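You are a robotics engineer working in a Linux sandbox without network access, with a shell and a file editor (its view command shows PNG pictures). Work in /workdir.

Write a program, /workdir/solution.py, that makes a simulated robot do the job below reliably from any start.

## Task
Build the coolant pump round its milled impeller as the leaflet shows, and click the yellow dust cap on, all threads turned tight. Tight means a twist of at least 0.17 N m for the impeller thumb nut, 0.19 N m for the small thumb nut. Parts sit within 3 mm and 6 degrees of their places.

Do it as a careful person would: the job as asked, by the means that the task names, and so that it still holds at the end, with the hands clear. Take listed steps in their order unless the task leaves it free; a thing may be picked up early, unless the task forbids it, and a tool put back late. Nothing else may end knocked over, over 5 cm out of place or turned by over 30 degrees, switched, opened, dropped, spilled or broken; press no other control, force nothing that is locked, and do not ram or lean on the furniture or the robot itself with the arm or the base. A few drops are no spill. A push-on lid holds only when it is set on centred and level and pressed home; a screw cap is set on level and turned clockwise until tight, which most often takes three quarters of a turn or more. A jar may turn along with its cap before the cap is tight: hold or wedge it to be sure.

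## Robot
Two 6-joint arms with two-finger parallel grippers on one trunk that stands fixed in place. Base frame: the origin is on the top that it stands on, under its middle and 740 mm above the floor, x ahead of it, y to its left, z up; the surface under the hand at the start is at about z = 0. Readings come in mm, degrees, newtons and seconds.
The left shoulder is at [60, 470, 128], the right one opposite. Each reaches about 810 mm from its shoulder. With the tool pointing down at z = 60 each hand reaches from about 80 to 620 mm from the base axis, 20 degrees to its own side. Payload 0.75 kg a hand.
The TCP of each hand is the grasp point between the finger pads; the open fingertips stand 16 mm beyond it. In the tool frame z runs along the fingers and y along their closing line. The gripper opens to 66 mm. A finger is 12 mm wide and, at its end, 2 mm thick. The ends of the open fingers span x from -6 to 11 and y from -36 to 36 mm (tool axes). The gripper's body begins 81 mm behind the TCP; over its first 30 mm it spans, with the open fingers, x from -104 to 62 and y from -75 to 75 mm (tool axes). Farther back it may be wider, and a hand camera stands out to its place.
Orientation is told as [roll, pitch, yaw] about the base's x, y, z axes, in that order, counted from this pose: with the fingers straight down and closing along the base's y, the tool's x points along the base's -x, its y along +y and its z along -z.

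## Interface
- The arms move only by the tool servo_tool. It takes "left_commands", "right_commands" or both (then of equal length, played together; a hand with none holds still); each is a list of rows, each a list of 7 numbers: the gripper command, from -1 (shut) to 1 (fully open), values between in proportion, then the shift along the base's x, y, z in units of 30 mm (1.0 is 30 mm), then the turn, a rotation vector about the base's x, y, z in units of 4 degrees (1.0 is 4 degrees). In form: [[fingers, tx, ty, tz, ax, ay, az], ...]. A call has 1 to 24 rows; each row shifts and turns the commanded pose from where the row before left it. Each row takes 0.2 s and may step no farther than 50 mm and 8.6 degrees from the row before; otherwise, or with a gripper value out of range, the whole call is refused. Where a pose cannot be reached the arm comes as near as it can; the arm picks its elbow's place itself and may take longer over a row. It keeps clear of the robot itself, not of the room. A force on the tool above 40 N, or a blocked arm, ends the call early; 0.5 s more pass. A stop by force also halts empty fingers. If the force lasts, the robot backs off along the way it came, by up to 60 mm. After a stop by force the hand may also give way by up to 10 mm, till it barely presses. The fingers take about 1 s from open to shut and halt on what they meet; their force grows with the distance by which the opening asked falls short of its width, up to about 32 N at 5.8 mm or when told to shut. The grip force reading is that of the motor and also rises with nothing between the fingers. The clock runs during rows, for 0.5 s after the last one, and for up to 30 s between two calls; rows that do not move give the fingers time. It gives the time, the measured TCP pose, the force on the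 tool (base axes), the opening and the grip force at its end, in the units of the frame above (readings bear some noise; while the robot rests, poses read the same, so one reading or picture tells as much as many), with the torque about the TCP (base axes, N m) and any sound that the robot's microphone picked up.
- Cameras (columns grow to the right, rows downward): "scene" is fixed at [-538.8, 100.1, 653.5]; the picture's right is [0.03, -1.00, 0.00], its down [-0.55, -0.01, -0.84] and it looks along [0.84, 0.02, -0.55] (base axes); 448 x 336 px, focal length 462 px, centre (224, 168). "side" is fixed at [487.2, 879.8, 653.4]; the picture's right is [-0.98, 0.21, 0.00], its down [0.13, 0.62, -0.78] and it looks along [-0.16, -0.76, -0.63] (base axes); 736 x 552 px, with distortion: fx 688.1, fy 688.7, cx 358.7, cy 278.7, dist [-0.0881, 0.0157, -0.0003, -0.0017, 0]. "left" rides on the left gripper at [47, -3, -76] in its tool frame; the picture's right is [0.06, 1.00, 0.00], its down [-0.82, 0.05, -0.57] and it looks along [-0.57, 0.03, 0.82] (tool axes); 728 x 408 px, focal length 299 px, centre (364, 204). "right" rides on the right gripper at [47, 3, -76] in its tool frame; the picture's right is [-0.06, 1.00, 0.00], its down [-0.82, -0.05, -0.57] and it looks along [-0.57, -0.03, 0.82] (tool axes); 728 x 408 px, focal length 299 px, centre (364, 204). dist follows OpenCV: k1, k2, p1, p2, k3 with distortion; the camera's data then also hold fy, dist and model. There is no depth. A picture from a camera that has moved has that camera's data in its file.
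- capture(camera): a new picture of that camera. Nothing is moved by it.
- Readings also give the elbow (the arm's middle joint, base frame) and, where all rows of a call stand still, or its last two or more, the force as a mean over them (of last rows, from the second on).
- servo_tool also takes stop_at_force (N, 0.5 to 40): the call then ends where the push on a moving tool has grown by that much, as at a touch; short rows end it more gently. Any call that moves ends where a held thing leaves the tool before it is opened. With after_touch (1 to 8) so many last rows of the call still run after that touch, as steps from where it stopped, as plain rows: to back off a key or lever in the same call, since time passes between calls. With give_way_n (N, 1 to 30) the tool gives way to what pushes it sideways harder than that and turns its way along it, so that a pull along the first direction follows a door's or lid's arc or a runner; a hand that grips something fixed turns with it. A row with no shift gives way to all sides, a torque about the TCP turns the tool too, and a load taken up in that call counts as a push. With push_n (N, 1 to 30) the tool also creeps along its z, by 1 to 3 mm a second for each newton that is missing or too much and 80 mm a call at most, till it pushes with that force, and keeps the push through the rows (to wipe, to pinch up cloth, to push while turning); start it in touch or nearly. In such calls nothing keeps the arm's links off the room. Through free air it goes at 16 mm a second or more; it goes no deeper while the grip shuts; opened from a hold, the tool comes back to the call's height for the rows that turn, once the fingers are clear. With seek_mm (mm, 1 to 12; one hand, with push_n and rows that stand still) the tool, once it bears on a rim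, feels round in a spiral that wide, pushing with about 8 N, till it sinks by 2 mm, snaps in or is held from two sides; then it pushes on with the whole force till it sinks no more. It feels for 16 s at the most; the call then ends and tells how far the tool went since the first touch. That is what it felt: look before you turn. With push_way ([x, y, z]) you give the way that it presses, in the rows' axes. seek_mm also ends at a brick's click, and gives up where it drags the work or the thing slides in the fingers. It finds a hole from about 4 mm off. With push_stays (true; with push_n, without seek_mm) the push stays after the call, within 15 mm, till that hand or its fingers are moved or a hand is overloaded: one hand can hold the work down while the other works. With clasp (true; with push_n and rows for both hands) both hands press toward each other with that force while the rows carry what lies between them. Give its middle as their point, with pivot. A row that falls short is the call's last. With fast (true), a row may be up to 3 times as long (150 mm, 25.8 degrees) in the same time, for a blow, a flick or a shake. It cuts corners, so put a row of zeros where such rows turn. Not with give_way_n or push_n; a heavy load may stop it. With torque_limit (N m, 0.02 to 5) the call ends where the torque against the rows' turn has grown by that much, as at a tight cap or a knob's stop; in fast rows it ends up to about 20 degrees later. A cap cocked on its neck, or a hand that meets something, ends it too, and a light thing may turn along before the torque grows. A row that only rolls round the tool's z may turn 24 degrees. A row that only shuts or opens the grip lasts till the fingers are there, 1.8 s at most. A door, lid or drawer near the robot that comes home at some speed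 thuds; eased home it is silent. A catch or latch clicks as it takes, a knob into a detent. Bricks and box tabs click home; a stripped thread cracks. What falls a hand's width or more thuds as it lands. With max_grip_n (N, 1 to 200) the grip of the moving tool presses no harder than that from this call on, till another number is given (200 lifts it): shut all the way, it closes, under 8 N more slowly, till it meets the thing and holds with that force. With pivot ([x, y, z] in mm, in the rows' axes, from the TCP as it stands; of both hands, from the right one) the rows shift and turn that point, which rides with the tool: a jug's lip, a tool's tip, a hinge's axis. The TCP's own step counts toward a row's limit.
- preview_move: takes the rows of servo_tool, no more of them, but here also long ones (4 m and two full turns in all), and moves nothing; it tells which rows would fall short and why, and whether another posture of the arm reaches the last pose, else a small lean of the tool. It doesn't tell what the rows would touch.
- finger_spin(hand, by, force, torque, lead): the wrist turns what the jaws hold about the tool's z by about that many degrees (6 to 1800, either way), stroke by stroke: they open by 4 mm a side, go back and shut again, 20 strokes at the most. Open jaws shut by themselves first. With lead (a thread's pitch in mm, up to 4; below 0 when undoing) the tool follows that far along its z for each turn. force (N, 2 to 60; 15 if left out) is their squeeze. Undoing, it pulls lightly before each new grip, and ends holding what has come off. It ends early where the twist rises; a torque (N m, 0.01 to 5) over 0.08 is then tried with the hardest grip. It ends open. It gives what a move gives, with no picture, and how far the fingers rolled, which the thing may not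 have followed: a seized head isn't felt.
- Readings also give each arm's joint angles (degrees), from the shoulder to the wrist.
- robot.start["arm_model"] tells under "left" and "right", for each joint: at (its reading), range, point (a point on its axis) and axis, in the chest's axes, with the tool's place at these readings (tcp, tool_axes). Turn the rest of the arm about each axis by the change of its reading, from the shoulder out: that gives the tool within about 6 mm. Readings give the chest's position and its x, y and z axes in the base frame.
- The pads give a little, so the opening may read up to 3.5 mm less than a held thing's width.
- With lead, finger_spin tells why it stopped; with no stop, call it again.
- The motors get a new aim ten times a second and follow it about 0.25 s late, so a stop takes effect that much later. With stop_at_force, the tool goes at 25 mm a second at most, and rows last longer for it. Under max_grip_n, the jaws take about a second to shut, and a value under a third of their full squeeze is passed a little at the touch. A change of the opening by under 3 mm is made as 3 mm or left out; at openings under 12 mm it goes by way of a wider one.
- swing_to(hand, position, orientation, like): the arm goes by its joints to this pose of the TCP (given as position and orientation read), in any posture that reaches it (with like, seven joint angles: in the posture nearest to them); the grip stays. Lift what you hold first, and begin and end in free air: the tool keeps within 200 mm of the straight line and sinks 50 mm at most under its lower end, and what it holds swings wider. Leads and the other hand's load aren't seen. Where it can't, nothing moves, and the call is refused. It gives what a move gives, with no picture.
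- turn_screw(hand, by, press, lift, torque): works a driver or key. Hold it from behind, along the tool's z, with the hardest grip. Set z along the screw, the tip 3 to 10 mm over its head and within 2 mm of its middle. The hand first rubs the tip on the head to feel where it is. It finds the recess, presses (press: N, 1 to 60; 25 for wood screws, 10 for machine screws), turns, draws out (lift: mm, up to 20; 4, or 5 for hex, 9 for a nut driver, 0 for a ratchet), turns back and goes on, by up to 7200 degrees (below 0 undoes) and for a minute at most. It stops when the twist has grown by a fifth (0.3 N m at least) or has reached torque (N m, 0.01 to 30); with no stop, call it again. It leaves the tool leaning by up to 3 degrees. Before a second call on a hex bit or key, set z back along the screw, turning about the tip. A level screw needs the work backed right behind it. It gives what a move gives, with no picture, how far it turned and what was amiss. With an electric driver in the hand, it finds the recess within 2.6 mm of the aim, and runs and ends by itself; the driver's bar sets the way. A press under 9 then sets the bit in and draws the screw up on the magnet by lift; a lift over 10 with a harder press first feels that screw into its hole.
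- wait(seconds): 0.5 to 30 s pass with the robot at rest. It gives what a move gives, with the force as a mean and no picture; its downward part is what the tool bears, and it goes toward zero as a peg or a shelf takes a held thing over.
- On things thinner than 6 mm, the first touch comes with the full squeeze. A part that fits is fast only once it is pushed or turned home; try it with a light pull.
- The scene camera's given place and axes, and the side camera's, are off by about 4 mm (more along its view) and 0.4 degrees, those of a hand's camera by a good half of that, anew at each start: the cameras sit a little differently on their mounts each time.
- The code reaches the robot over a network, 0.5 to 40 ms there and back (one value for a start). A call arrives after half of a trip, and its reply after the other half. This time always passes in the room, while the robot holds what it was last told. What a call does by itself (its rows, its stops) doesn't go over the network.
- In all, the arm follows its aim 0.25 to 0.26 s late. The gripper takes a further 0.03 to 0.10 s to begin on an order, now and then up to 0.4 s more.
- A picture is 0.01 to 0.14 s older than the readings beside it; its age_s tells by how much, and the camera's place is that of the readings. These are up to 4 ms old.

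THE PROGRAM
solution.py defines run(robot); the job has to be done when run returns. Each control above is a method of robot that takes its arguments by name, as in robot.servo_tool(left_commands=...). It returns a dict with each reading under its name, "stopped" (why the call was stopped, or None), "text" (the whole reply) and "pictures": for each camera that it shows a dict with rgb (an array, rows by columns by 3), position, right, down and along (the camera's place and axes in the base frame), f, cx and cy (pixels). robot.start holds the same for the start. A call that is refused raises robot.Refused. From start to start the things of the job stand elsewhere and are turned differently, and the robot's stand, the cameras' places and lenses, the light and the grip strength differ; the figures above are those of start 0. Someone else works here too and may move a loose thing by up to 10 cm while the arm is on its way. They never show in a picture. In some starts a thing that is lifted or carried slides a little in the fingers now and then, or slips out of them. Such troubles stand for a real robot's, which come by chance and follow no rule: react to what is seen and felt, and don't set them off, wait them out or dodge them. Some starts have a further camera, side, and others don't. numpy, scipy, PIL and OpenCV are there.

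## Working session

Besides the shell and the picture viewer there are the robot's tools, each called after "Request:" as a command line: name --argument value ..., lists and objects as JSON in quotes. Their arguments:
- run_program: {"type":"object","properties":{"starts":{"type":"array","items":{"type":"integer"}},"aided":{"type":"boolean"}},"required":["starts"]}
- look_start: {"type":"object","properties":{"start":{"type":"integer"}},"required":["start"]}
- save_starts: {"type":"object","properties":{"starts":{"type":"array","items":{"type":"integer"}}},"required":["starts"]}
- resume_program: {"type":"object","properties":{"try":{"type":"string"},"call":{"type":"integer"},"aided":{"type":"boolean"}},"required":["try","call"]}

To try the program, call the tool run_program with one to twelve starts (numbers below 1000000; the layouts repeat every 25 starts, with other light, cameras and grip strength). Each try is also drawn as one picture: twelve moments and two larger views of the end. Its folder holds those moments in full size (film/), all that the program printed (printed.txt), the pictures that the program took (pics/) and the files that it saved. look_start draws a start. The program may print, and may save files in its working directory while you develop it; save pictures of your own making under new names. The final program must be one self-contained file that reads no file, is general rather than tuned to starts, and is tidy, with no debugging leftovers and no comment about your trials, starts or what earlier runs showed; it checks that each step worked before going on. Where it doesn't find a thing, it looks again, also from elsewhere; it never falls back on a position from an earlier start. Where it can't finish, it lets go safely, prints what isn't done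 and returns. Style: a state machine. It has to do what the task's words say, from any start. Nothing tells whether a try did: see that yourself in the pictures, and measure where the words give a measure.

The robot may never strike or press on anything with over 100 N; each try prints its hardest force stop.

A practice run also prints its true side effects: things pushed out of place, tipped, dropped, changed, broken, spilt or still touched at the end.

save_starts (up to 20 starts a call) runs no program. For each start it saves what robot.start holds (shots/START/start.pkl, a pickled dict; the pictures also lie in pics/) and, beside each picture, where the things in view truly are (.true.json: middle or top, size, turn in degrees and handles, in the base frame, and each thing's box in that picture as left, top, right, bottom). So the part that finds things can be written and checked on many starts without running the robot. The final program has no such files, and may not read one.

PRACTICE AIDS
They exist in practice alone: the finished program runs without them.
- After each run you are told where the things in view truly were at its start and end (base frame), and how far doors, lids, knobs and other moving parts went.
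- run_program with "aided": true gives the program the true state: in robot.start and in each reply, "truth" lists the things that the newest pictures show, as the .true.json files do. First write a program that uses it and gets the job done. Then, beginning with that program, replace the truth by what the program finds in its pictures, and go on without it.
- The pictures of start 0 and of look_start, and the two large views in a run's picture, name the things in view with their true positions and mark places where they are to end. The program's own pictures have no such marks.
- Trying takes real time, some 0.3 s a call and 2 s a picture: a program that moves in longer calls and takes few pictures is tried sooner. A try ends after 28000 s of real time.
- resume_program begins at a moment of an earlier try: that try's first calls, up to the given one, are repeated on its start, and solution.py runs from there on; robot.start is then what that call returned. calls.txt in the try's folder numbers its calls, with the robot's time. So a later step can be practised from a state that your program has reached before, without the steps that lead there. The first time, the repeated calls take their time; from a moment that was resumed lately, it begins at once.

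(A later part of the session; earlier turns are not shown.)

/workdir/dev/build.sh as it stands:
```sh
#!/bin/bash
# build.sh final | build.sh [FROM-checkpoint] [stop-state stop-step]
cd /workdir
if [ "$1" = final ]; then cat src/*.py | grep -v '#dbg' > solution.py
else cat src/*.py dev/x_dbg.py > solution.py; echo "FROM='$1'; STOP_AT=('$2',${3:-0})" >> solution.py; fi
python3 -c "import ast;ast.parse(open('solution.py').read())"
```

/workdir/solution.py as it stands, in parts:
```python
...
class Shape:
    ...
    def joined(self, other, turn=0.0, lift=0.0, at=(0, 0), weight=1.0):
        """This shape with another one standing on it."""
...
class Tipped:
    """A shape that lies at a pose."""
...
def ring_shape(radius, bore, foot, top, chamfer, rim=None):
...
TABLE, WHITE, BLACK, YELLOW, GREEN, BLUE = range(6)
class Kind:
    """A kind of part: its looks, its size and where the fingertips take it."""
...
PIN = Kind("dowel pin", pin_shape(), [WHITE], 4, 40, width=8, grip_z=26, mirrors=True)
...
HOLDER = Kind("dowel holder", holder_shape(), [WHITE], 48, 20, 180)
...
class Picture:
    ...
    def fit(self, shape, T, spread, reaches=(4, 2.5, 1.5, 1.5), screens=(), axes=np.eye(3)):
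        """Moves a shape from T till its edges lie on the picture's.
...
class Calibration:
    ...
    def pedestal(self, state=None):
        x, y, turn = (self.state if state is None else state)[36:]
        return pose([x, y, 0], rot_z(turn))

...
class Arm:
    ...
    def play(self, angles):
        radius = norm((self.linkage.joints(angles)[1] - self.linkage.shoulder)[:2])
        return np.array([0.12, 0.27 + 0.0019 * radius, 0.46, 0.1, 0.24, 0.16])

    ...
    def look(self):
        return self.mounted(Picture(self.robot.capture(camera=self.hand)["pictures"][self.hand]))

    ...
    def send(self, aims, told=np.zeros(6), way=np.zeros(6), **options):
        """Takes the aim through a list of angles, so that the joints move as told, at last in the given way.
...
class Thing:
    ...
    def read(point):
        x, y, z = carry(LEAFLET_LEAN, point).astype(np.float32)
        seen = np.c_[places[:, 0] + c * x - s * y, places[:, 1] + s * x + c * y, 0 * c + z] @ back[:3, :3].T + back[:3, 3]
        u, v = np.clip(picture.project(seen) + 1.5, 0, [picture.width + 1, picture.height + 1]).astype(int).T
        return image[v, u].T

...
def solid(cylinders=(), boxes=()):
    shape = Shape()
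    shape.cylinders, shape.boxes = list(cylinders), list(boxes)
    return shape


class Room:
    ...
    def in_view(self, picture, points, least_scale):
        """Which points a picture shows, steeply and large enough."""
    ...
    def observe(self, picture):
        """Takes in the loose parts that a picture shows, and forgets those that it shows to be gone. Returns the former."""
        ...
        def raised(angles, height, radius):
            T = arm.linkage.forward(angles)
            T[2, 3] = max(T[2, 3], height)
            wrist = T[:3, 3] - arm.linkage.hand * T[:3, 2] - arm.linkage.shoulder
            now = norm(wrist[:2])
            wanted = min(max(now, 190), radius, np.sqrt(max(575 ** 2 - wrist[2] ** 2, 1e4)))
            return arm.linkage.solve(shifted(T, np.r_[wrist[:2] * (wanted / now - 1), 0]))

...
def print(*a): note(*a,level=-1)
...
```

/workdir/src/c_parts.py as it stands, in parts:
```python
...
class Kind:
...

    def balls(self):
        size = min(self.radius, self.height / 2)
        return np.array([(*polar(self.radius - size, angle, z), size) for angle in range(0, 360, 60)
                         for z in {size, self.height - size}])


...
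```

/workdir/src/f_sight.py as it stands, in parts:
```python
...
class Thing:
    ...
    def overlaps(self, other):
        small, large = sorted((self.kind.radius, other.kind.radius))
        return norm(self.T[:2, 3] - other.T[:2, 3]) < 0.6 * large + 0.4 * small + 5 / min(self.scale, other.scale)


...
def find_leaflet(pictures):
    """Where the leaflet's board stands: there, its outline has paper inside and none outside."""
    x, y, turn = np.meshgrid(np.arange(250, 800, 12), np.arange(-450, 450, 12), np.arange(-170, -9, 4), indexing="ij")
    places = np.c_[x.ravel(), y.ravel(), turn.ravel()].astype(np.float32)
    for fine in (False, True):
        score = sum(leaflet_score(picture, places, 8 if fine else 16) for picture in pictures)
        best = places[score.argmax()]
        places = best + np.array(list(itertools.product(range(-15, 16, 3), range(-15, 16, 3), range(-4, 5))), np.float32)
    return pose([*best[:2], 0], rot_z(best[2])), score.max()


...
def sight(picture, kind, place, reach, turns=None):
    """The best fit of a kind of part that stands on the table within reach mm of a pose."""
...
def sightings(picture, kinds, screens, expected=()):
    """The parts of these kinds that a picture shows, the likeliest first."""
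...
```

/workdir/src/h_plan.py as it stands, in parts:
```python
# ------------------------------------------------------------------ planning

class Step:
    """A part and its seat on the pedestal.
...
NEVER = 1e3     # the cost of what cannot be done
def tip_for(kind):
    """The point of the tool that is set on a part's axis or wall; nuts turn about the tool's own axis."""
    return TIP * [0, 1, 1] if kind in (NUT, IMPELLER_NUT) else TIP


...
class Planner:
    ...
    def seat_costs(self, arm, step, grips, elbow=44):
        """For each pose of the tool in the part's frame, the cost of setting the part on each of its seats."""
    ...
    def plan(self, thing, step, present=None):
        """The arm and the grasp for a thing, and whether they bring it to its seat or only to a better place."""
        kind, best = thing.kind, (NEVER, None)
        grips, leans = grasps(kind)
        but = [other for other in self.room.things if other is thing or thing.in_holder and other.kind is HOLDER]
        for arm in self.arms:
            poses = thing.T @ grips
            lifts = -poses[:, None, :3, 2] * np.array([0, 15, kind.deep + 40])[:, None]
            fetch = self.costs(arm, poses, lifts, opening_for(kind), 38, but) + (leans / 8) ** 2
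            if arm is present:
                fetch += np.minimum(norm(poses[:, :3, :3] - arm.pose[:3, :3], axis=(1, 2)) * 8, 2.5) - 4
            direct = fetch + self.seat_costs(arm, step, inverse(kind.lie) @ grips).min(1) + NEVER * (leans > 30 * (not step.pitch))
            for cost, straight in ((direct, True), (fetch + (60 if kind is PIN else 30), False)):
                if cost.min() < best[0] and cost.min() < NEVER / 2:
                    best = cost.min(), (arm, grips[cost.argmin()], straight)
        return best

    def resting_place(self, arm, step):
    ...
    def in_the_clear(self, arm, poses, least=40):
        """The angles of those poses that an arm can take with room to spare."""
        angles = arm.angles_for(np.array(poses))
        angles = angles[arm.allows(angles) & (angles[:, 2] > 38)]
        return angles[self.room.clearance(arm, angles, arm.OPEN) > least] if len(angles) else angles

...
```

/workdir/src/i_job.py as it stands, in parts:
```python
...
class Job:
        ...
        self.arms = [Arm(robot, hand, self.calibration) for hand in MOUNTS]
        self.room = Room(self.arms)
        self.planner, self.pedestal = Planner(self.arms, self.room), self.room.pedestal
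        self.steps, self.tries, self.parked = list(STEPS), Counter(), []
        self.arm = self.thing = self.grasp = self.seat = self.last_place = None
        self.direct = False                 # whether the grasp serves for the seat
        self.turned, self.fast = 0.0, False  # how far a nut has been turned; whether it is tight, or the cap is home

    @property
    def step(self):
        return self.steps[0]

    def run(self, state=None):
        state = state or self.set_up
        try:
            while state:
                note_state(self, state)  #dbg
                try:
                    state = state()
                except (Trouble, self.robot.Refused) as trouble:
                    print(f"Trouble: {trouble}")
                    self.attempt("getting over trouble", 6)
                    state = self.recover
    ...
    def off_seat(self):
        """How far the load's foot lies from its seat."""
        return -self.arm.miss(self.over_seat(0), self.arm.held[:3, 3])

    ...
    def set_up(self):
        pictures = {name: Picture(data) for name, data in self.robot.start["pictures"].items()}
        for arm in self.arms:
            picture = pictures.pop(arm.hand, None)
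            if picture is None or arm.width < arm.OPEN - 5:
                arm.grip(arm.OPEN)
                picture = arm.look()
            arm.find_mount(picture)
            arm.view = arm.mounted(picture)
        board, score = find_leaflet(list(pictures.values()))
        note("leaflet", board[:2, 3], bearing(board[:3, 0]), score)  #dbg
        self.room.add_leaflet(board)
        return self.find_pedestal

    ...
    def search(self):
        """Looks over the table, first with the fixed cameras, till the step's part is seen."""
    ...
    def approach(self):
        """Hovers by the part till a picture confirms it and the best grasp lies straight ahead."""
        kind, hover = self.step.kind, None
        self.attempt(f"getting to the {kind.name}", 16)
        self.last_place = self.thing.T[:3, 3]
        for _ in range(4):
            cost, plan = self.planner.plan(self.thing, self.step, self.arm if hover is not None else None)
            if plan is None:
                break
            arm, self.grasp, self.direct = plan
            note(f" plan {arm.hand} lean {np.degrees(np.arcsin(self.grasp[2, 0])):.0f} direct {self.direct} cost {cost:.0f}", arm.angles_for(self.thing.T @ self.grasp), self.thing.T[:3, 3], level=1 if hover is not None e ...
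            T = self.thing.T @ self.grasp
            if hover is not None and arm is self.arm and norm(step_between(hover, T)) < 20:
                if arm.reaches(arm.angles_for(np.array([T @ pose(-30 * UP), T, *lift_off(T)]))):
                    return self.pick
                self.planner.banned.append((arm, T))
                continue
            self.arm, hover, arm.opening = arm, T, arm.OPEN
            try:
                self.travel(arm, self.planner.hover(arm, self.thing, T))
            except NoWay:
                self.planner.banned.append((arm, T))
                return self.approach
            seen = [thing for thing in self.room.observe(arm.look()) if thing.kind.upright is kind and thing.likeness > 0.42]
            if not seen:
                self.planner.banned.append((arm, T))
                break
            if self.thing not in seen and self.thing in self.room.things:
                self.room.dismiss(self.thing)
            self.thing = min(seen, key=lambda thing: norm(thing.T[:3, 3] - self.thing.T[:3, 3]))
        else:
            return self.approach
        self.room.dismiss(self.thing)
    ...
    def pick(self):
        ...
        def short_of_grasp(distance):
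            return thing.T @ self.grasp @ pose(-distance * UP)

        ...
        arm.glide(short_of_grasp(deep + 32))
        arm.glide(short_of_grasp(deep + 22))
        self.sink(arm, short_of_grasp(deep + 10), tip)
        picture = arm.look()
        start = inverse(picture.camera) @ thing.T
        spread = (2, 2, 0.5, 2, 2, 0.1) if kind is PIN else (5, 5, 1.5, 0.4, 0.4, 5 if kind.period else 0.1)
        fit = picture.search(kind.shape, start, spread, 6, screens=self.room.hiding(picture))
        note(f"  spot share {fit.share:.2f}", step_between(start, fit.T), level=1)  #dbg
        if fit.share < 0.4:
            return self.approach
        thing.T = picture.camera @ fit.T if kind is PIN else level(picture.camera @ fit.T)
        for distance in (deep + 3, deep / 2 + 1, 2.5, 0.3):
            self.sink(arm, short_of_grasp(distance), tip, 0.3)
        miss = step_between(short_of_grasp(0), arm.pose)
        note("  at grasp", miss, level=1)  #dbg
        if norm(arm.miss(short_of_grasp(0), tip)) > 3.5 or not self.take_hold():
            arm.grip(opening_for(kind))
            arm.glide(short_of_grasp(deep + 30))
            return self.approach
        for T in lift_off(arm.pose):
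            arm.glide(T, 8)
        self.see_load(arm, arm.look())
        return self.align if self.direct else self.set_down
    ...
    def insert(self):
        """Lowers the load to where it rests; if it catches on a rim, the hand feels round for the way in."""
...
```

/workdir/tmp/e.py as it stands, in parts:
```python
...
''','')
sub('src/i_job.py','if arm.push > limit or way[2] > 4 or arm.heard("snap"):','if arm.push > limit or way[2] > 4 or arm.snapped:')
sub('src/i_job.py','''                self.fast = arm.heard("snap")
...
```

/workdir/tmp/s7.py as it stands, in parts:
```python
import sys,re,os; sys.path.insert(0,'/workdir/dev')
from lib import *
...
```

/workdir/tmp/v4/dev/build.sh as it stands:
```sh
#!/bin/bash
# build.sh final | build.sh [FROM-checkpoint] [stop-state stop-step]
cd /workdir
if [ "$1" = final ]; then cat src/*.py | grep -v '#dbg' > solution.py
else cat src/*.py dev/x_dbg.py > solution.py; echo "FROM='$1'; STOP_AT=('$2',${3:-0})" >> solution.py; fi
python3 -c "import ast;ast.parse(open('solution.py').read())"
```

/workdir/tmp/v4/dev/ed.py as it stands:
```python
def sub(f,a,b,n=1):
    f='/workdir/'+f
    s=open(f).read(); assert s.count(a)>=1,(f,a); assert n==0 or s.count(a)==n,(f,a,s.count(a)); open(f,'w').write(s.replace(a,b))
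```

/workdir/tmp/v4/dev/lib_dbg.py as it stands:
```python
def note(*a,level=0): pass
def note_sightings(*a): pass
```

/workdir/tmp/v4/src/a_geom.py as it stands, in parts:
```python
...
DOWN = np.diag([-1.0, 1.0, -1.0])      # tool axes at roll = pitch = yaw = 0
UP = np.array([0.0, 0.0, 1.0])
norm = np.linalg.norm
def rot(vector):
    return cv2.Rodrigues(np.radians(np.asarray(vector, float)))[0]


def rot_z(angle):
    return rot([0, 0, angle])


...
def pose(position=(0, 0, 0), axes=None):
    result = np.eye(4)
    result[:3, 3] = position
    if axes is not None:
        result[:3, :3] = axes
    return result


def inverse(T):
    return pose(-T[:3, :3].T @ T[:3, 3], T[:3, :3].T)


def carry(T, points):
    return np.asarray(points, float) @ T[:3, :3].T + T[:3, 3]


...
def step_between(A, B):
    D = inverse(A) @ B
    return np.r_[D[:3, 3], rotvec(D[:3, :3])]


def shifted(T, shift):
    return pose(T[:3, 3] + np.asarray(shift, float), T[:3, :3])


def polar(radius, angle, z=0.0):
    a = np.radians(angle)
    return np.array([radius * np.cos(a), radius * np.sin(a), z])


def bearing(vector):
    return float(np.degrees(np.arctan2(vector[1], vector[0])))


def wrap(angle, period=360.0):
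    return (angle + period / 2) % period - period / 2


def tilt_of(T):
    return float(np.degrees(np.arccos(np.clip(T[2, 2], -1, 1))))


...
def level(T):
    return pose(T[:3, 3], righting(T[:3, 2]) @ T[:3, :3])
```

```bash
cd /workdir; cat > tmp/e1.py <<'E'
import sys; sys.path.insert(0,'/workdir/dev')
from ed import sub
sub('src/c_parts.py','''    def balls(self):
        size''','''    @property
    def least_share(self):
        """How much of its edges a close picture has to bear out."""
        return 0.25 if self.mirrors else 0.41

    def balls(self):
        size''')
sub('src/i_job.py','''if thing.kind.upright is kind and thing.likeness > 0.42]''','''
                    if thing.kind.upright is kind and thing.likeness > thing.kind.least_share]''')
sub('src/i_job.py','''self.room.observe(arm.look()) 
''','''self.room.observe(arm.look())
''')
sub('src/i_job.py','''        if fit.share < 0.4:
            return self.approach
''','''        if fit.share < kind.least_share:
            self.planner.banned.append((arm, short_of_grasp(0)))
            return self.approach
''')
E
python3 tmp/e1.py; dev/build.sh final; awk 'length>125{print FILENAME": "FNR": "length}' solution.py; python3 -m pyflakes solution.py 2>&1 | head; python3 -c "import pycodestyle" ; grep -n "note\|JOINTS\|SPY" solution.py; wc solution.py
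```

```text
solution.py: 524: 138
solution.py: 1109: 127
solution.py: 1134: 131
solution.py: 1139: 144
solution.py: 1150: 131
solution.py: 1174: 126
solution.py: 1216: 129
solution.py: 1222: 128
solution.py: 1277: 127
solution.py: 1331: 138
solution.py: 1397: 128
solution.py: 1450: 136
solution.py: 1451: 130
solution.py: 1496: 131
solution.py: 1512: 133
solution.py: 1549: 131
solution.py: 1555: 131
solution.py: 1563: 126
solution.py: 1824: 143
solution.py: 1825: 128
solution.py: 1949: 135
solution.py: 2056: 145
python3.13: No module named pyflakes
  2102  12945 106422 solution.pyTraceback (most recent call last):
  File "<string>", line 1, in <module>
    import pycodestyle
ModuleNotFoundError: No module named 'pycodestyle'
```

```bash
cd /workdir; awk 'length>120 && !/#dbg/{print FILENAME":"FNR": "$0}' src/*.py | sed 's|^src/||'; cat > tmp/unused.py <<'E'
import ast,collections,re
src=open('/workdir/solution.py').read(); t=ast.parse(src)
words=collections.Counter(re.findall(r'[A-Za-z_]\w*',src))
for n in ast.walk(t):
    if isinstance(n,(ast.FunctionDef,ast.ClassDef)) and words[n.name]<2: print('unused def',n.name)
    if isinstance(n,ast.Attribute) and isinstance(n.ctx,ast.Store):
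        if not any(isinstance(m,ast.Attribute) and m.attr==n.attr and isinstance(m.ctx,ast.Load) for m in ast.walk(t)): print('attr never read',n.attr,n.lineno)
    if isinstance(n,ast.FunctionDef):
        st={m.id for m in ast.walk(n) if isinstance(m,ast.Name) and isinstance(m.ctx,ast.Store)}|{a.arg for a in n.args.args}
        ld={m.id for m in ast.walk(n) if isinstance(m,ast.Name) and isinstance(m.ctx,ast.Load)}
        for v in st-ld-{'_','self'}: print('unused var',n.name,v)
for n in t.body:
    if isinstance(n,ast.Assign):
        for m in ast.walk(n.targets[0]):
            if isinstance(m,ast.Name) and words[m.id]<2: print('unused global',m.id)
E
python3 tmp/unused.py
```

```text
c_parts.py:211:             other.shape, other.radius, other.height = Tipped(shape, other.lie), max(high[:2] - low[:2]) / 2, high[2] - low[2]
c_parts.py:234: NUT = Kind("small thumb nut", ring_shape(12.2, 3.2, 5.0, 16, 0.4, 11.9), [YELLOW, WHITE], 12.5, 16, width=25, grip_z=7.5)
d_vision.py:61:                 [(red < -0.2) & (blue > 0.42) | (red < -0.3) & (blue > 0.2), (red < -0.27) & (blue > -0.1), (blue < -0.13) & (red < 0.12),
d_vision.py:62:                  grey & (light < -0.4) | (light < -1.0), grey], [BLUE, GREEN, YELLOW, BLACK, WHITE], TABLE).astype(np.uint8)
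d_vision.py:99:         offset = steps[2:-2][best] + 0.25 * np.clip((after - before) / np.maximum(2 * middle - before - after, 1e-6), -1, 1)
d_vision.py:157:             u0, v0, u1, v1 = max(u, 0), max(v, 0), min(u + 2 * reach + 1, self.width), min(v + 2 * reach + 1, self.height)
e_arm.py:167:         return ((angles > self.LOWEST) & (angles < self.HIGHEST)).all(-1) & (angles[..., 2] < 177 + 0.41 * angles[..., 1])
e_arm.py:246:                 reply = self.robot.swing_to(hand=self.hand, position=T[:3, 3].tolist(), orientation=orientation.tolist(),
e_arm.py:290:         if self.load and (self.width < 0.4 * self.load.kind.width or "held thing left" in (self.reply["stopped"] or "")):
e_arm.py:316:         fine = np.vstack([np.linspace(a, b, 12, endpoint=False) for a, b in zip(stations, stations[1:])] + [stations[-1]])
e_arm.py:347:             step += np.cross(UP, now - self.linkage.shoulder) * np.radians((np.sign(told[0]) - slack) * self.play(goal)[0])
e_arm.py:361:         return self.send(np.linspace(self.aim, self.aim + turn, int(abs(by) / pace) + 2)[1:], turn, np.sign(turn), **options)
f_sight.py:35:         places = best + np.array(list(itertools.product(range(-15, 16, 3), range(-15, 16, 3), range(-4, 5))), np.float32)
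f_sight.py:40:     paper = (picture.colours == WHITE) * np.clip(picture.tone[..., 0] / np.percentile(picture.tone[..., 0], 95), 0, 1) ** 2
f_sight.py:50:         seen = np.c_[places[:, 0] + c * x - s * y, places[:, 1] + s * x + c * y, 0 * c + z] @ back[:3, :3].T + back[:3, 3]
f_sight.py:64:         mask = cv2.morphologyEx(cv2.morphologyEx(mask, cv2.MORPH_CLOSE, np.ones((3, 3))), cv2.MORPH_OPEN, np.ones((3, 3)))
f_sight.py:94:     favour = np.interp(tilt_of(kind.lie), (0, 120, 180), (1, 1.1, 1.3))     # upside down, a part still has its upright outline
f_sight.py:119:                 fits = shares[kind.colours].sum() > 0.4 and (0.15 if kind.mirrors else 0.4) < size < 7.5 - min(kind.radius, 45) / 9
f_sight.py:120:             if (fits and scale * kind.radius > 3.5 and eye[2] > 0.55 * norm(place[:2] - eye[:2]) and norm(place[:2]) < 800
f_sight.py:124:                 found.append(sight(picture, kind, pose(place * [1, 1, 0]), kind.radius * (0.5 + 0.5 * (GREEN in kind.colours or kind.mirrors))))
f_sight.py:135:     """The fit of a load that was last seen at pose held of the tool. Unless the picture speaks against it, it has hardly moved."""
f_sight.py:136:     shape, back, usual = load.kind.shape, inverse(mount), np.array([1.0, 0.6, 3.5, 1.5, 4, 4 if load.kind.period else 0.5])
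f_sight.py:159:         fit = picture.fit(PIN.shape, back @ T, (0.6, 0.6, 0.2, 2, 2, 0.1), (2.5, 1.5, 1.5), [(HOLDER.shape, back @ holder.T)])
f_sight.py:176:         fits.append((PIN, picture.search(PIN.shape, T @ pose([x, y, 20]), (5, 5, 0.3, 0.3, 0.3, 0.1), 6 * holder.scale)))
f_sight.py:181:                                        (0.5, 0.5, 1, 3, 3, 8), screens=[(HOLDER.shape, T)])) for turn in range(0, 360, 15)]
g_room.py:13:     CELLS = np.stack(np.meshgrid(np.arange(-330, 751, CELL), np.arange(-690, 751, CELL), [0.0], indexing="ij"), -1)[:, :, 0]
g_room.py:17:         self.lost = {}                                          # where a kind of part was dropped, so that it may lie any way up
g_room.py:23:         self.fixtures = [(solid([(0, 0, 45, 0, 0, 40), (0, 0, 32, 0, 40, 95)]), pose()), (solid([(0, 0, 22, 0, 0, 600)]), mast)]
g_room.py:24:         self.fixtures += [(solid([(0, 0, 105, 0, 0, 20), (0, 0, 80, 0, 20, 150), (-135, 0, 50, 0, 0, 50)]), T) for T in feet]
g_room.py:64:         """Takes in the loose parts that a picture shows, and forgets those that it shows to be gone. Returns the former."""
g_room.py:78:                 if not any(new.kind is old.kind and new.overlaps(old) and new.scale < 1.3 * old.scale for old in self.mirages)]
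g_room.py:84:             if new.kind is HOLDER and new.likeness > 0.45 and (better or not any(thing.in_holder for thing in self.things)):
g_room.py:133:             between = [raised(first, height, 600), raised(first, height, radius), raised(last, height, radius), raised(last, height, 600)]
h_plan.py:56:     poses = [pose(spot + UP * (kind.grip_z + abs(lean) * corner), rot_z(turn) @ DOWN @ rot([0, lean, 0])) @ pose(-tip_for(kind))
h_plan.py:62:     """Like grasps, for a fallen part: across its round wall, at best with the tool leaning toward its top, camera up."""
h_plan.py:86:     _, first, back = np.unique(np.round(poses.reshape(-1, 16) + 1e-4, 2), axis=0, return_index=True, return_inverse=True)
h_plan.py:109:             cost[possible] = (np.interp(room, (-3, -2.9, 0, 4, 15), (NEVER, 20, 8, 3, 0)) + np.maximum(60 - bend[possible], 0) ** 2 / 25
h_plan.py:110:                               + np.abs(at[:, 5] - twist) / 50 + np.maximum(np.abs(at[:, 5]) - 140, 0) / 3 + np.abs(at[:, 3]) / 10)
h_plan.py:139:         poses = [shifted(T, UP * up - sight_line / norm(sight_line) * back) for back in (0, 30, 60, 90) for up in (0, 30)]
h_plan.py:156:             direct = fetch + self.seat_costs(arm, step, inverse(kind.lie) @ grips).min(1) + NEVER * (leans > 30 * (not step.pitch))
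h_plan.py:172:             cost += np.interp(norm(cells[:, :2] - other.linkage.shoulder[:2], axis=1), (150, 230, 500, 580, 640), (50, 0, 0, 12, 50))
h_plan.py:191:         poses = [T @ pose([side * wide, 0, -back - far * wide]) for side, far in ((0.5, 0.8), (0, 0.8), (0.5, 0), (0, 0))]
h_plan.py:209:                                        for turn, height in ((0, 185), (70, 185), (-70, 185), (-35, 230), (35, 230), (0, 260))], 25)
h_plan.py:215:         interest = sum(weight * np.exp(-(norm(cells[:, :2] - place[:2], axis=1) / spread) ** 2) for place, spread, weight in hints)
h_plan.py:223:                 gain = interest[self.room.in_view(picture, cells, 0.75)].sum() / (1 + np.abs(angles - arm.angles).max() / 400)
i_job.py:91:         """Improves the calibration by a picture of the pedestal. Tells whether it was seen where it is thought to be."""
i_job.py:102:                 fit = max(fit, picture.fit(shape, fit.T, spread, (10, 6, 4, 2.5, 1.5, 1.5), screens), key=lambda f: f.worth)
i_job.py:106:                 fit = max(fit, picture.search(shape, T, (5, 5, 5, 2, 2, 2), reach, screens=screens), key=lambda f: f.worth)
i_job.py:212:             found = [thing for picture in pictures for thing in sightings(picture, [self.pedestal.kind], self.room.fixtures)]
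i_job.py:266:         hints = [(self.pedestal.T[:3, 3], 330, 1)] + [(place, 120, 4) for place in (self.last_place, room.lost.get(kind)) if place is not None]
i_job.py:267:         hints += [(thing.T[:3, 3], 40, 20) for thing in room.things if thing.kind.colours == kind.colours and thing.scale < 0.7]
i_job.py:363:         thing.T = pose(carry(T, UP * thing.kind.height / 2) * [1, 1, 0], level(T)[:3, :3] if thing.kind.period else None)
i_job.py:396:         return self.insert if norm(self.off_seat()[:2]) < 1.15 + 0.1 * self.tries[f"lining up the {step.kind.name}"] else self.back_off
i_job.py:509:         self.pedestal.kind.shape = self.pedestal.kind.shape.joined(kind.shape, bearing(self.seat[:3, 0]), self.seat[2, 3], self.seat[:2, 3], 0.5)
unused def wrap
unused var set_up score
unused var approach cost
unused var pick miss
```

```bash
cd /workdir; tar czf bak/v8.tgz src dev; cp solution.py tmp/before.py; cat > tmp/e2.py <<'E'
R={
('c_parts',211):'''            other.shape = Tipped(shape, other.lie)
            other.radius, other.height = max(high[:2] - low[:2]) / 2, high[2] - low[2]''',
('c_parts',234):'''NUT = Kind("small thumb nut", ring_shape(12.2, 3.2, 5.0, 16, 0.4, 11.9), [YELLOW, WHITE], 12.5, 16,
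           width=25, grip_z=7.5)''',
('d_vision',61):'''                [(red < -0.2) & (blue > 0.42) | (red < -0.3) & (blue > 0.2), (red < -0.27) & (blue > -0.1),
                 (blue < -0.13) & (red < 0.12), grey & (light < -0.4) | (light < -1.0), grey],''',
('d_vision',62):'''                [BLUE, GREEN, YELLOW, BLACK, WHITE], TABLE).astype(np.uint8)''',
('d_vision',99):'''        peak = np.clip((after - before) / np.maximum(2 * middle - before - after, 1e-6), -1, 1)
        offset = steps[2:-2][best] + 0.25 * peak''',
('d_vision',157):'''            u0, v0 = max(u, 0), max(v, 0)
            u1, v1 = min(u + 2 * reach + 1, self.width), min(v + 2 * reach + 1, self.height)''',
('e_arm',167):'''        within = ((angles > self.LOWEST) & (angles < self.HIGHEST)).all(-1)
        return within & (angles[..., 2] < 177 + 0.41 * angles[..., 1])''',
('e_arm',246):'''                reply = self.robot.swing_to(hand=self.hand, position=T[:3, 3].tolist(),
                                            orientation=orientation.tolist(),''',
('e_arm',290):'''        left = "held thing left" in (self.reply["stopped"] or "")
        if self.load and (left or self.width < 0.4 * self.load.kind.width):''',
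('e_arm',316):'''        legs = [np.linspace(a, b, 12, endpoint=False) for a, b in zip(stations, stations[1:])]
        fine = np.vstack([*legs, stations[-1]])''',
('e_arm',347):'''            loose = np.radians((np.sign(told[0]) - slack) * self.play(goal)[0])
            step += np.cross(UP, now - self.linkage.shoulder) * loose''',
('e_arm',361):'''        aims = np.linspace(self.aim, self.aim + turn, int(abs(by) / pace) + 2)[1:]
        return self.send(aims, turn, np.sign(turn), **options)''',
('f_sight',35):'''        near = itertools.product(range(-15, 16, 3), range(-15, 16, 3), range(-4, 5))
        places = best + np.array(list(near), np.float32)''',
('f_sight',40):'''    light = np.clip(picture.tone[..., 0] / np.percentile(picture.tone[..., 0], 95), 0, 1)
    paper = (picture.colours == WHITE) * light ** 2''',
('f_sight',50):'''        spots = np.c_[places[:, 0] + c * x - s * y, places[:, 1] + s * x + c * y, 0 * c + z]
        seen = spots @ back[:3, :3].T + back[:3, 3]''',
('f_sight',64):'''        for cleaning in (cv2.MORPH_CLOSE, cv2.MORPH_OPEN):
            mask = cv2.morphologyEx(mask, cleaning, np.ones((3, 3)))''',
('f_sight',94):'''    favour = np.interp(tilt_of(kind.lie), (0, 120, 180), (1, 1.1, 1.3))     # upside down, the upright outline fits too''',
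('f_sight',119):'''                least, most = 0.15 if kind.mirrors else 0.4, 7.5 - min(kind.radius, 45) / 9
                fits = shares[kind.colours].sum() > 0.4 and least < size < most''',
('f_sight',120):'''            steep = eye[2] > 0.55 * norm(place[:2] - eye[:2])
            if (fits and steep and scale * kind.radius > 3.5 and norm(place[:2]) < 800''',
('f_sight',124):'''                reach = kind.radius * (1 if GREEN in kind.colours or kind.mirrors else 0.5)
                found.append(sight(picture, kind, pose(place * [1, 1, 0]), reach))''',
('f_sight',135):'''    """The fit of a load that was last at pose held of the tool. Unless the picture speaks against it, it still is."""''',
('f_sight',136):'''    shape, back = load.kind.shape, inverse(mount)
    usual = np.array([1.0, 0.6, 3.5, 1.5, 4, 4 if load.kind.period else 0.5])''',
('f_sight',159):'''        fit = picture.fit(PIN.shape, back @ T, (0.6, 0.6, 0.2, 2, 2, 0.1), (2.5, 1.5, 1.5),
                          [(HOLDER.shape, back @ holder.T)])''',
('f_sight',176):'''        fits.append((PIN, picture.search(PIN.shape, T @ pose([x, y, 20]), (5, 5, 0.3, 0.3, 0.3, 0.1),
                                         6 * holder.scale)))''',
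('f_sight',181):'''                                       (0.5, 0.5, 1, 3, 3, 8), screens=[(HOLDER.shape, T)]))
                 for turn in range(0, 360, 15)]''',
('g_room',13):'''    CELLS = np.array([[(x, y, 0.0) for y in range(-690, 751, 15)] for x in range(-330, 751, 15)])''',
('g_room',17):'''        self.lost = {}                                          # where kinds of part were dropped; they may lie any way''',
('g_room',23):'''        self.fixtures = [(solid([(0, 0, 45, 0, 0, 40), (0, 0, 32, 0, 40, 95)]), pose()),
                         (solid([(0, 0, 22, 0, 0, 600)]), mast)]''',
('g_room',24):'''        self.fixtures += [(solid([(0, 0, 105, 0, 0, 20), (0, 0, 80, 0, 20, 150), (-135, 0, 50, 0, 0, 50)]), T)
                          for T in feet]''',
('g_room',64):'''        """Takes in and returns the loose parts that a picture shows, and forgets those that it shows to be gone."""''',
('g_room',78):'''                if not any(new.kind is old.kind and new.overlaps(old) and new.scale < 1.3 * old.scale
                           for old in self.mirages)]''',
('g_room',84):'''            pins_known = any(thing.in_holder for thing in self.things)
            if new.kind is HOLDER and new.likeness > 0.45 and (better or not pins_known):''',
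('g_room',133):'''            between = [raised(first, height, 600), raised(first, height, radius),
                       raised(last, height, radius), raised(last, height, 600)]''',
('h_plan',56):'''    poses = [pose(spot + UP * (kind.grip_z + abs(lean) * corner), rot_z(turn) @ DOWN @ rot([0, lean, 0]))
             @ pose(-tip_for(kind))''',
('h_plan',62):'''    """Like grasps, for a fallen part: across its round wall, at best leaning toward its top with the camera up."""''',
('h_plan',86):'''    rounded = np.round(poses.reshape(-1, 16) + 1e-4, 2)
    _, first, back = np.unique(rounded, axis=0, return_index=True, return_inverse=True)''',
('h_plan',109):'''            cost[possible] = (np.interp(room, (-3, -2.9, 0, 4, 15), (NEVER, 20, 8, 3, 0))
                              + np.maximum(60 - bend[possible], 0) ** 2 / 25 + np.abs(at[:, 3]) / 10''',
('h_plan',110):'''                              + np.abs(at[:, 5] - twist) / 50 + np.maximum(np.abs(at[:, 5]) - 140, 0) / 3)''',
('h_plan',139):'''        sight_line /= norm(sight_line)
        poses = [shifted(T, UP * up - sight_line * back) for back in (0, 30, 60, 90) for up in (0, 30)]''',
('h_plan',156):'''            direct = fetch + self.seat_costs(arm, step, inverse(kind.lie) @ grips).min(1)
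            direct[leans > (0 if step.pitch else 30)] += NEVER''',
('h_plan',172):'''            distance = norm(cells[:, :2] - other.linkage.shoulder[:2], axis=1)
            cost += np.interp(distance, (150, 230, 500, 580, 640), (50, 0, 0, 12, 50))''',
('h_plan',191):'''        poses = [T @ pose([side * wide, 0, -back - far * wide])
                 for side, far in ((0.5, 0.8), (0, 0.8), (0.5, 0), (0, 0))]''',
('h_plan',208):'''        views = (0, 185), (70, 185), (-70, 185), (-35, 230), (35, 230), (0, 260)
        return self.in_the_clear(arm, [pose(middle - polar(60, way + turn) + UP * height, rot_z(way + turn) @ DOWN)''',
('h_plan',209):'''                                       for turn, height in views], 25)''',
('h_plan',215):'''        interest = sum(weight * np.exp(-(norm(cells[:, :2] - place[:2], axis=1) / spread) ** 2)
                       for place, spread, weight in hints)''',
('h_plan',223):'''                effort = 1 + np.abs(angles - arm.angles).max() / 400
                gain = interest[self.room.in_view(picture, cells, 0.75)].sum() / effort''',
('i_job',91):'''        """Improves the calibration by a picture of the pedestal. Tells whether it was seen about where expected."""''',
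('i_job',102):'''                finer = picture.fit(shape, fit.T, spread, (10, 6, 4, 2.5, 1.5, 1.5), screens)
                fit = max(fit, finer, key=lambda f: f.worth)''',
('i_job',106):'''                wider = picture.search(shape, T, (5, 5, 5, 2, 2, 2), reach, screens=screens)
                fit = max(fit, wider, key=lambda f: f.worth)''',
('i_job',212):'''            found = [thing for picture in pictures
                     for thing in sightings(picture, [self.pedestal.kind], self.room.fixtures)]''',
('i_job',266):'''        hints = [(self.pedestal.T[:3, 3], 330, 1)]
        hints += [(place, 120, 4) for place in (self.last_place, room.lost.get(kind)) if place is not None]''',
('i_job',267):'''        hints += [(thing.T[:3, 3], 40, 20) for thing in room.things
                  if thing.kind.colours == kind.colours and thing.scale < 0.7]''',
('i_job',363):'''        middle = carry(T, UP * thing.kind.height / 2)
        thing.T = pose(middle * [1, 1, 0], level(T)[:3, :3] if thing.kind.period else None)''',
('i_job',396):'''        near_enough = 1.15 + 0.1 * self.tries[f"lining up the {step.kind.name}"]
        return self.insert if norm(self.off_seat()[:2]) < near_enough else self.back_off''',
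('i_job',509):'''        whole = self.pedestal.kind
        whole.shape = whole.shape.joined(kind.shape, bearing(self.seat[:3, 0]), self.seat[2, 3], self.seat[:2, 3], 0.5)''',
}
for f in sorted({f for f,_ in R}):
    p=f'/workdir/src/{f}.py'; L=open(p).read().split('\n')
    for (g,n),t in R.items():
        if g==f: L[n-1]=t
    open(p,'w').write('\n'.join(L))
import sys; sys.path.insert(0,'/workdir/dev')
from ed import sub
sub('src/a_geom.py','''def wrap(angle, period=360.0):
    return (angle + period / 2) % period - period / 2


''','')
sub('src/f_sight.py','rot_z(best[2])), score.max()','rot_z(best[2]))')
sub('src/i_job.py','board, score = find_leaflet','board = find_leaflet')
sub('src/i_job.py',', bearing(board[:3, 0]), score)  #dbg',', bearing(board[:3, 0]))  #dbg')
sub('src/i_job.py','''        miss = step_between(short_of_grasp(0), arm.pose)
        note("  at grasp", miss, level=1)''','''        note("  at grasp", step_between(short_of_grasp(0), arm.pose), level=1)''')
sub('src/i_job.py','cost, plan = self.planner.plan(','plan = self.planner.plan(')
sub('src/i_job.py',' direct {self.direct} cost {cost:.0f}"',' direct {self.direct}"')
sub('src/h_plan.py','''(arm, grips[cost.argmin()], straight)
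        return best
''','''(arm, grips[cost.argmin()], straight)
        return best[1]
''')
sub('src/h_plan.py','''             @ pose(-tip_for(kind))
             for lean in leans''','''             @ pose(-tip_for(kind)) for lean in leans''')
sub('src/h_plan.py','''# ------------------------------------------------------------------ planning''','''

# ------------------------------------------------------------------ planning''')
E
python3 tmp/e2.py; echo "def wrap(angle, period=360.0): return (angle + period / 2) % period - period / 2" >> dev/lib_dbg.py; dev/build.sh final; awk 'length>120{print FNR": "length}' solution.py; python3 tmp/unused.py; diff tmp/before.py solution.py | grep -c .; grep -n -B3 -A1 "^# ----" solution.py | head -80; tail -c 200 solution.py
```

```text
275
12-from scipy.linalg import block_diag
13-from scipy.spatial.transform import Rotation
14-
15:# ------------------------------------------------------------------ geometry
16-
--
84-    return pose(T[:3, 3], righting(T[:3, 2]) @ T[:3, :3])
85-
86-
87:# -------------------------------------------------------------------- shapes
88-
--
211-        return self.shape.gap(carry(self.back, points))
212-
213-
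214:# --------------------------------------------------------------------- parts
215-
--
459-CAP.may_fall([90, 180], 6, 30, underside_shape(17.75))
460-
461-
462:# -------------------------------------------------------------------- vision
463-
--
645-        self.worth = share * count / (count + 15)
646-
647-
648:# ---------------------------------------------------------------------- arms
649-
--
1020-        self.send([self.aim], max_grip_n=force)
1021-
1022-
1023:# --------------------------------------------------------------------- sight
1024-
--
1215-    return [Thing(kind, picture.camera @ fit.T, fit.share, holder.scale, True)] * int(fit.worth > 0.3)
1216-
1217-
1218:# ---------------------------------------------------------------------- room
1219-
--
1364-        yield from (path for _, _, path in sorted(ways, key=lambda w: w[0])[:10])
1365-
1366-
1367:# ------------------------------------------------------------------ planning
1368-
--
1599-        return best[1:]
1600-
1601-
1602:# ----------------------------------------------------------------------- job
1603-
l(self.arm and self.arm.load) + [self.recover, self.finish]:
            with contextlib.suppress(Trouble, GiveUp, self.robot.Refused):
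                action()


def run(robot):
    Job(robot).run()
```

```bash
cd /workdir; dev/build.sh
```

```text
(no output)
```

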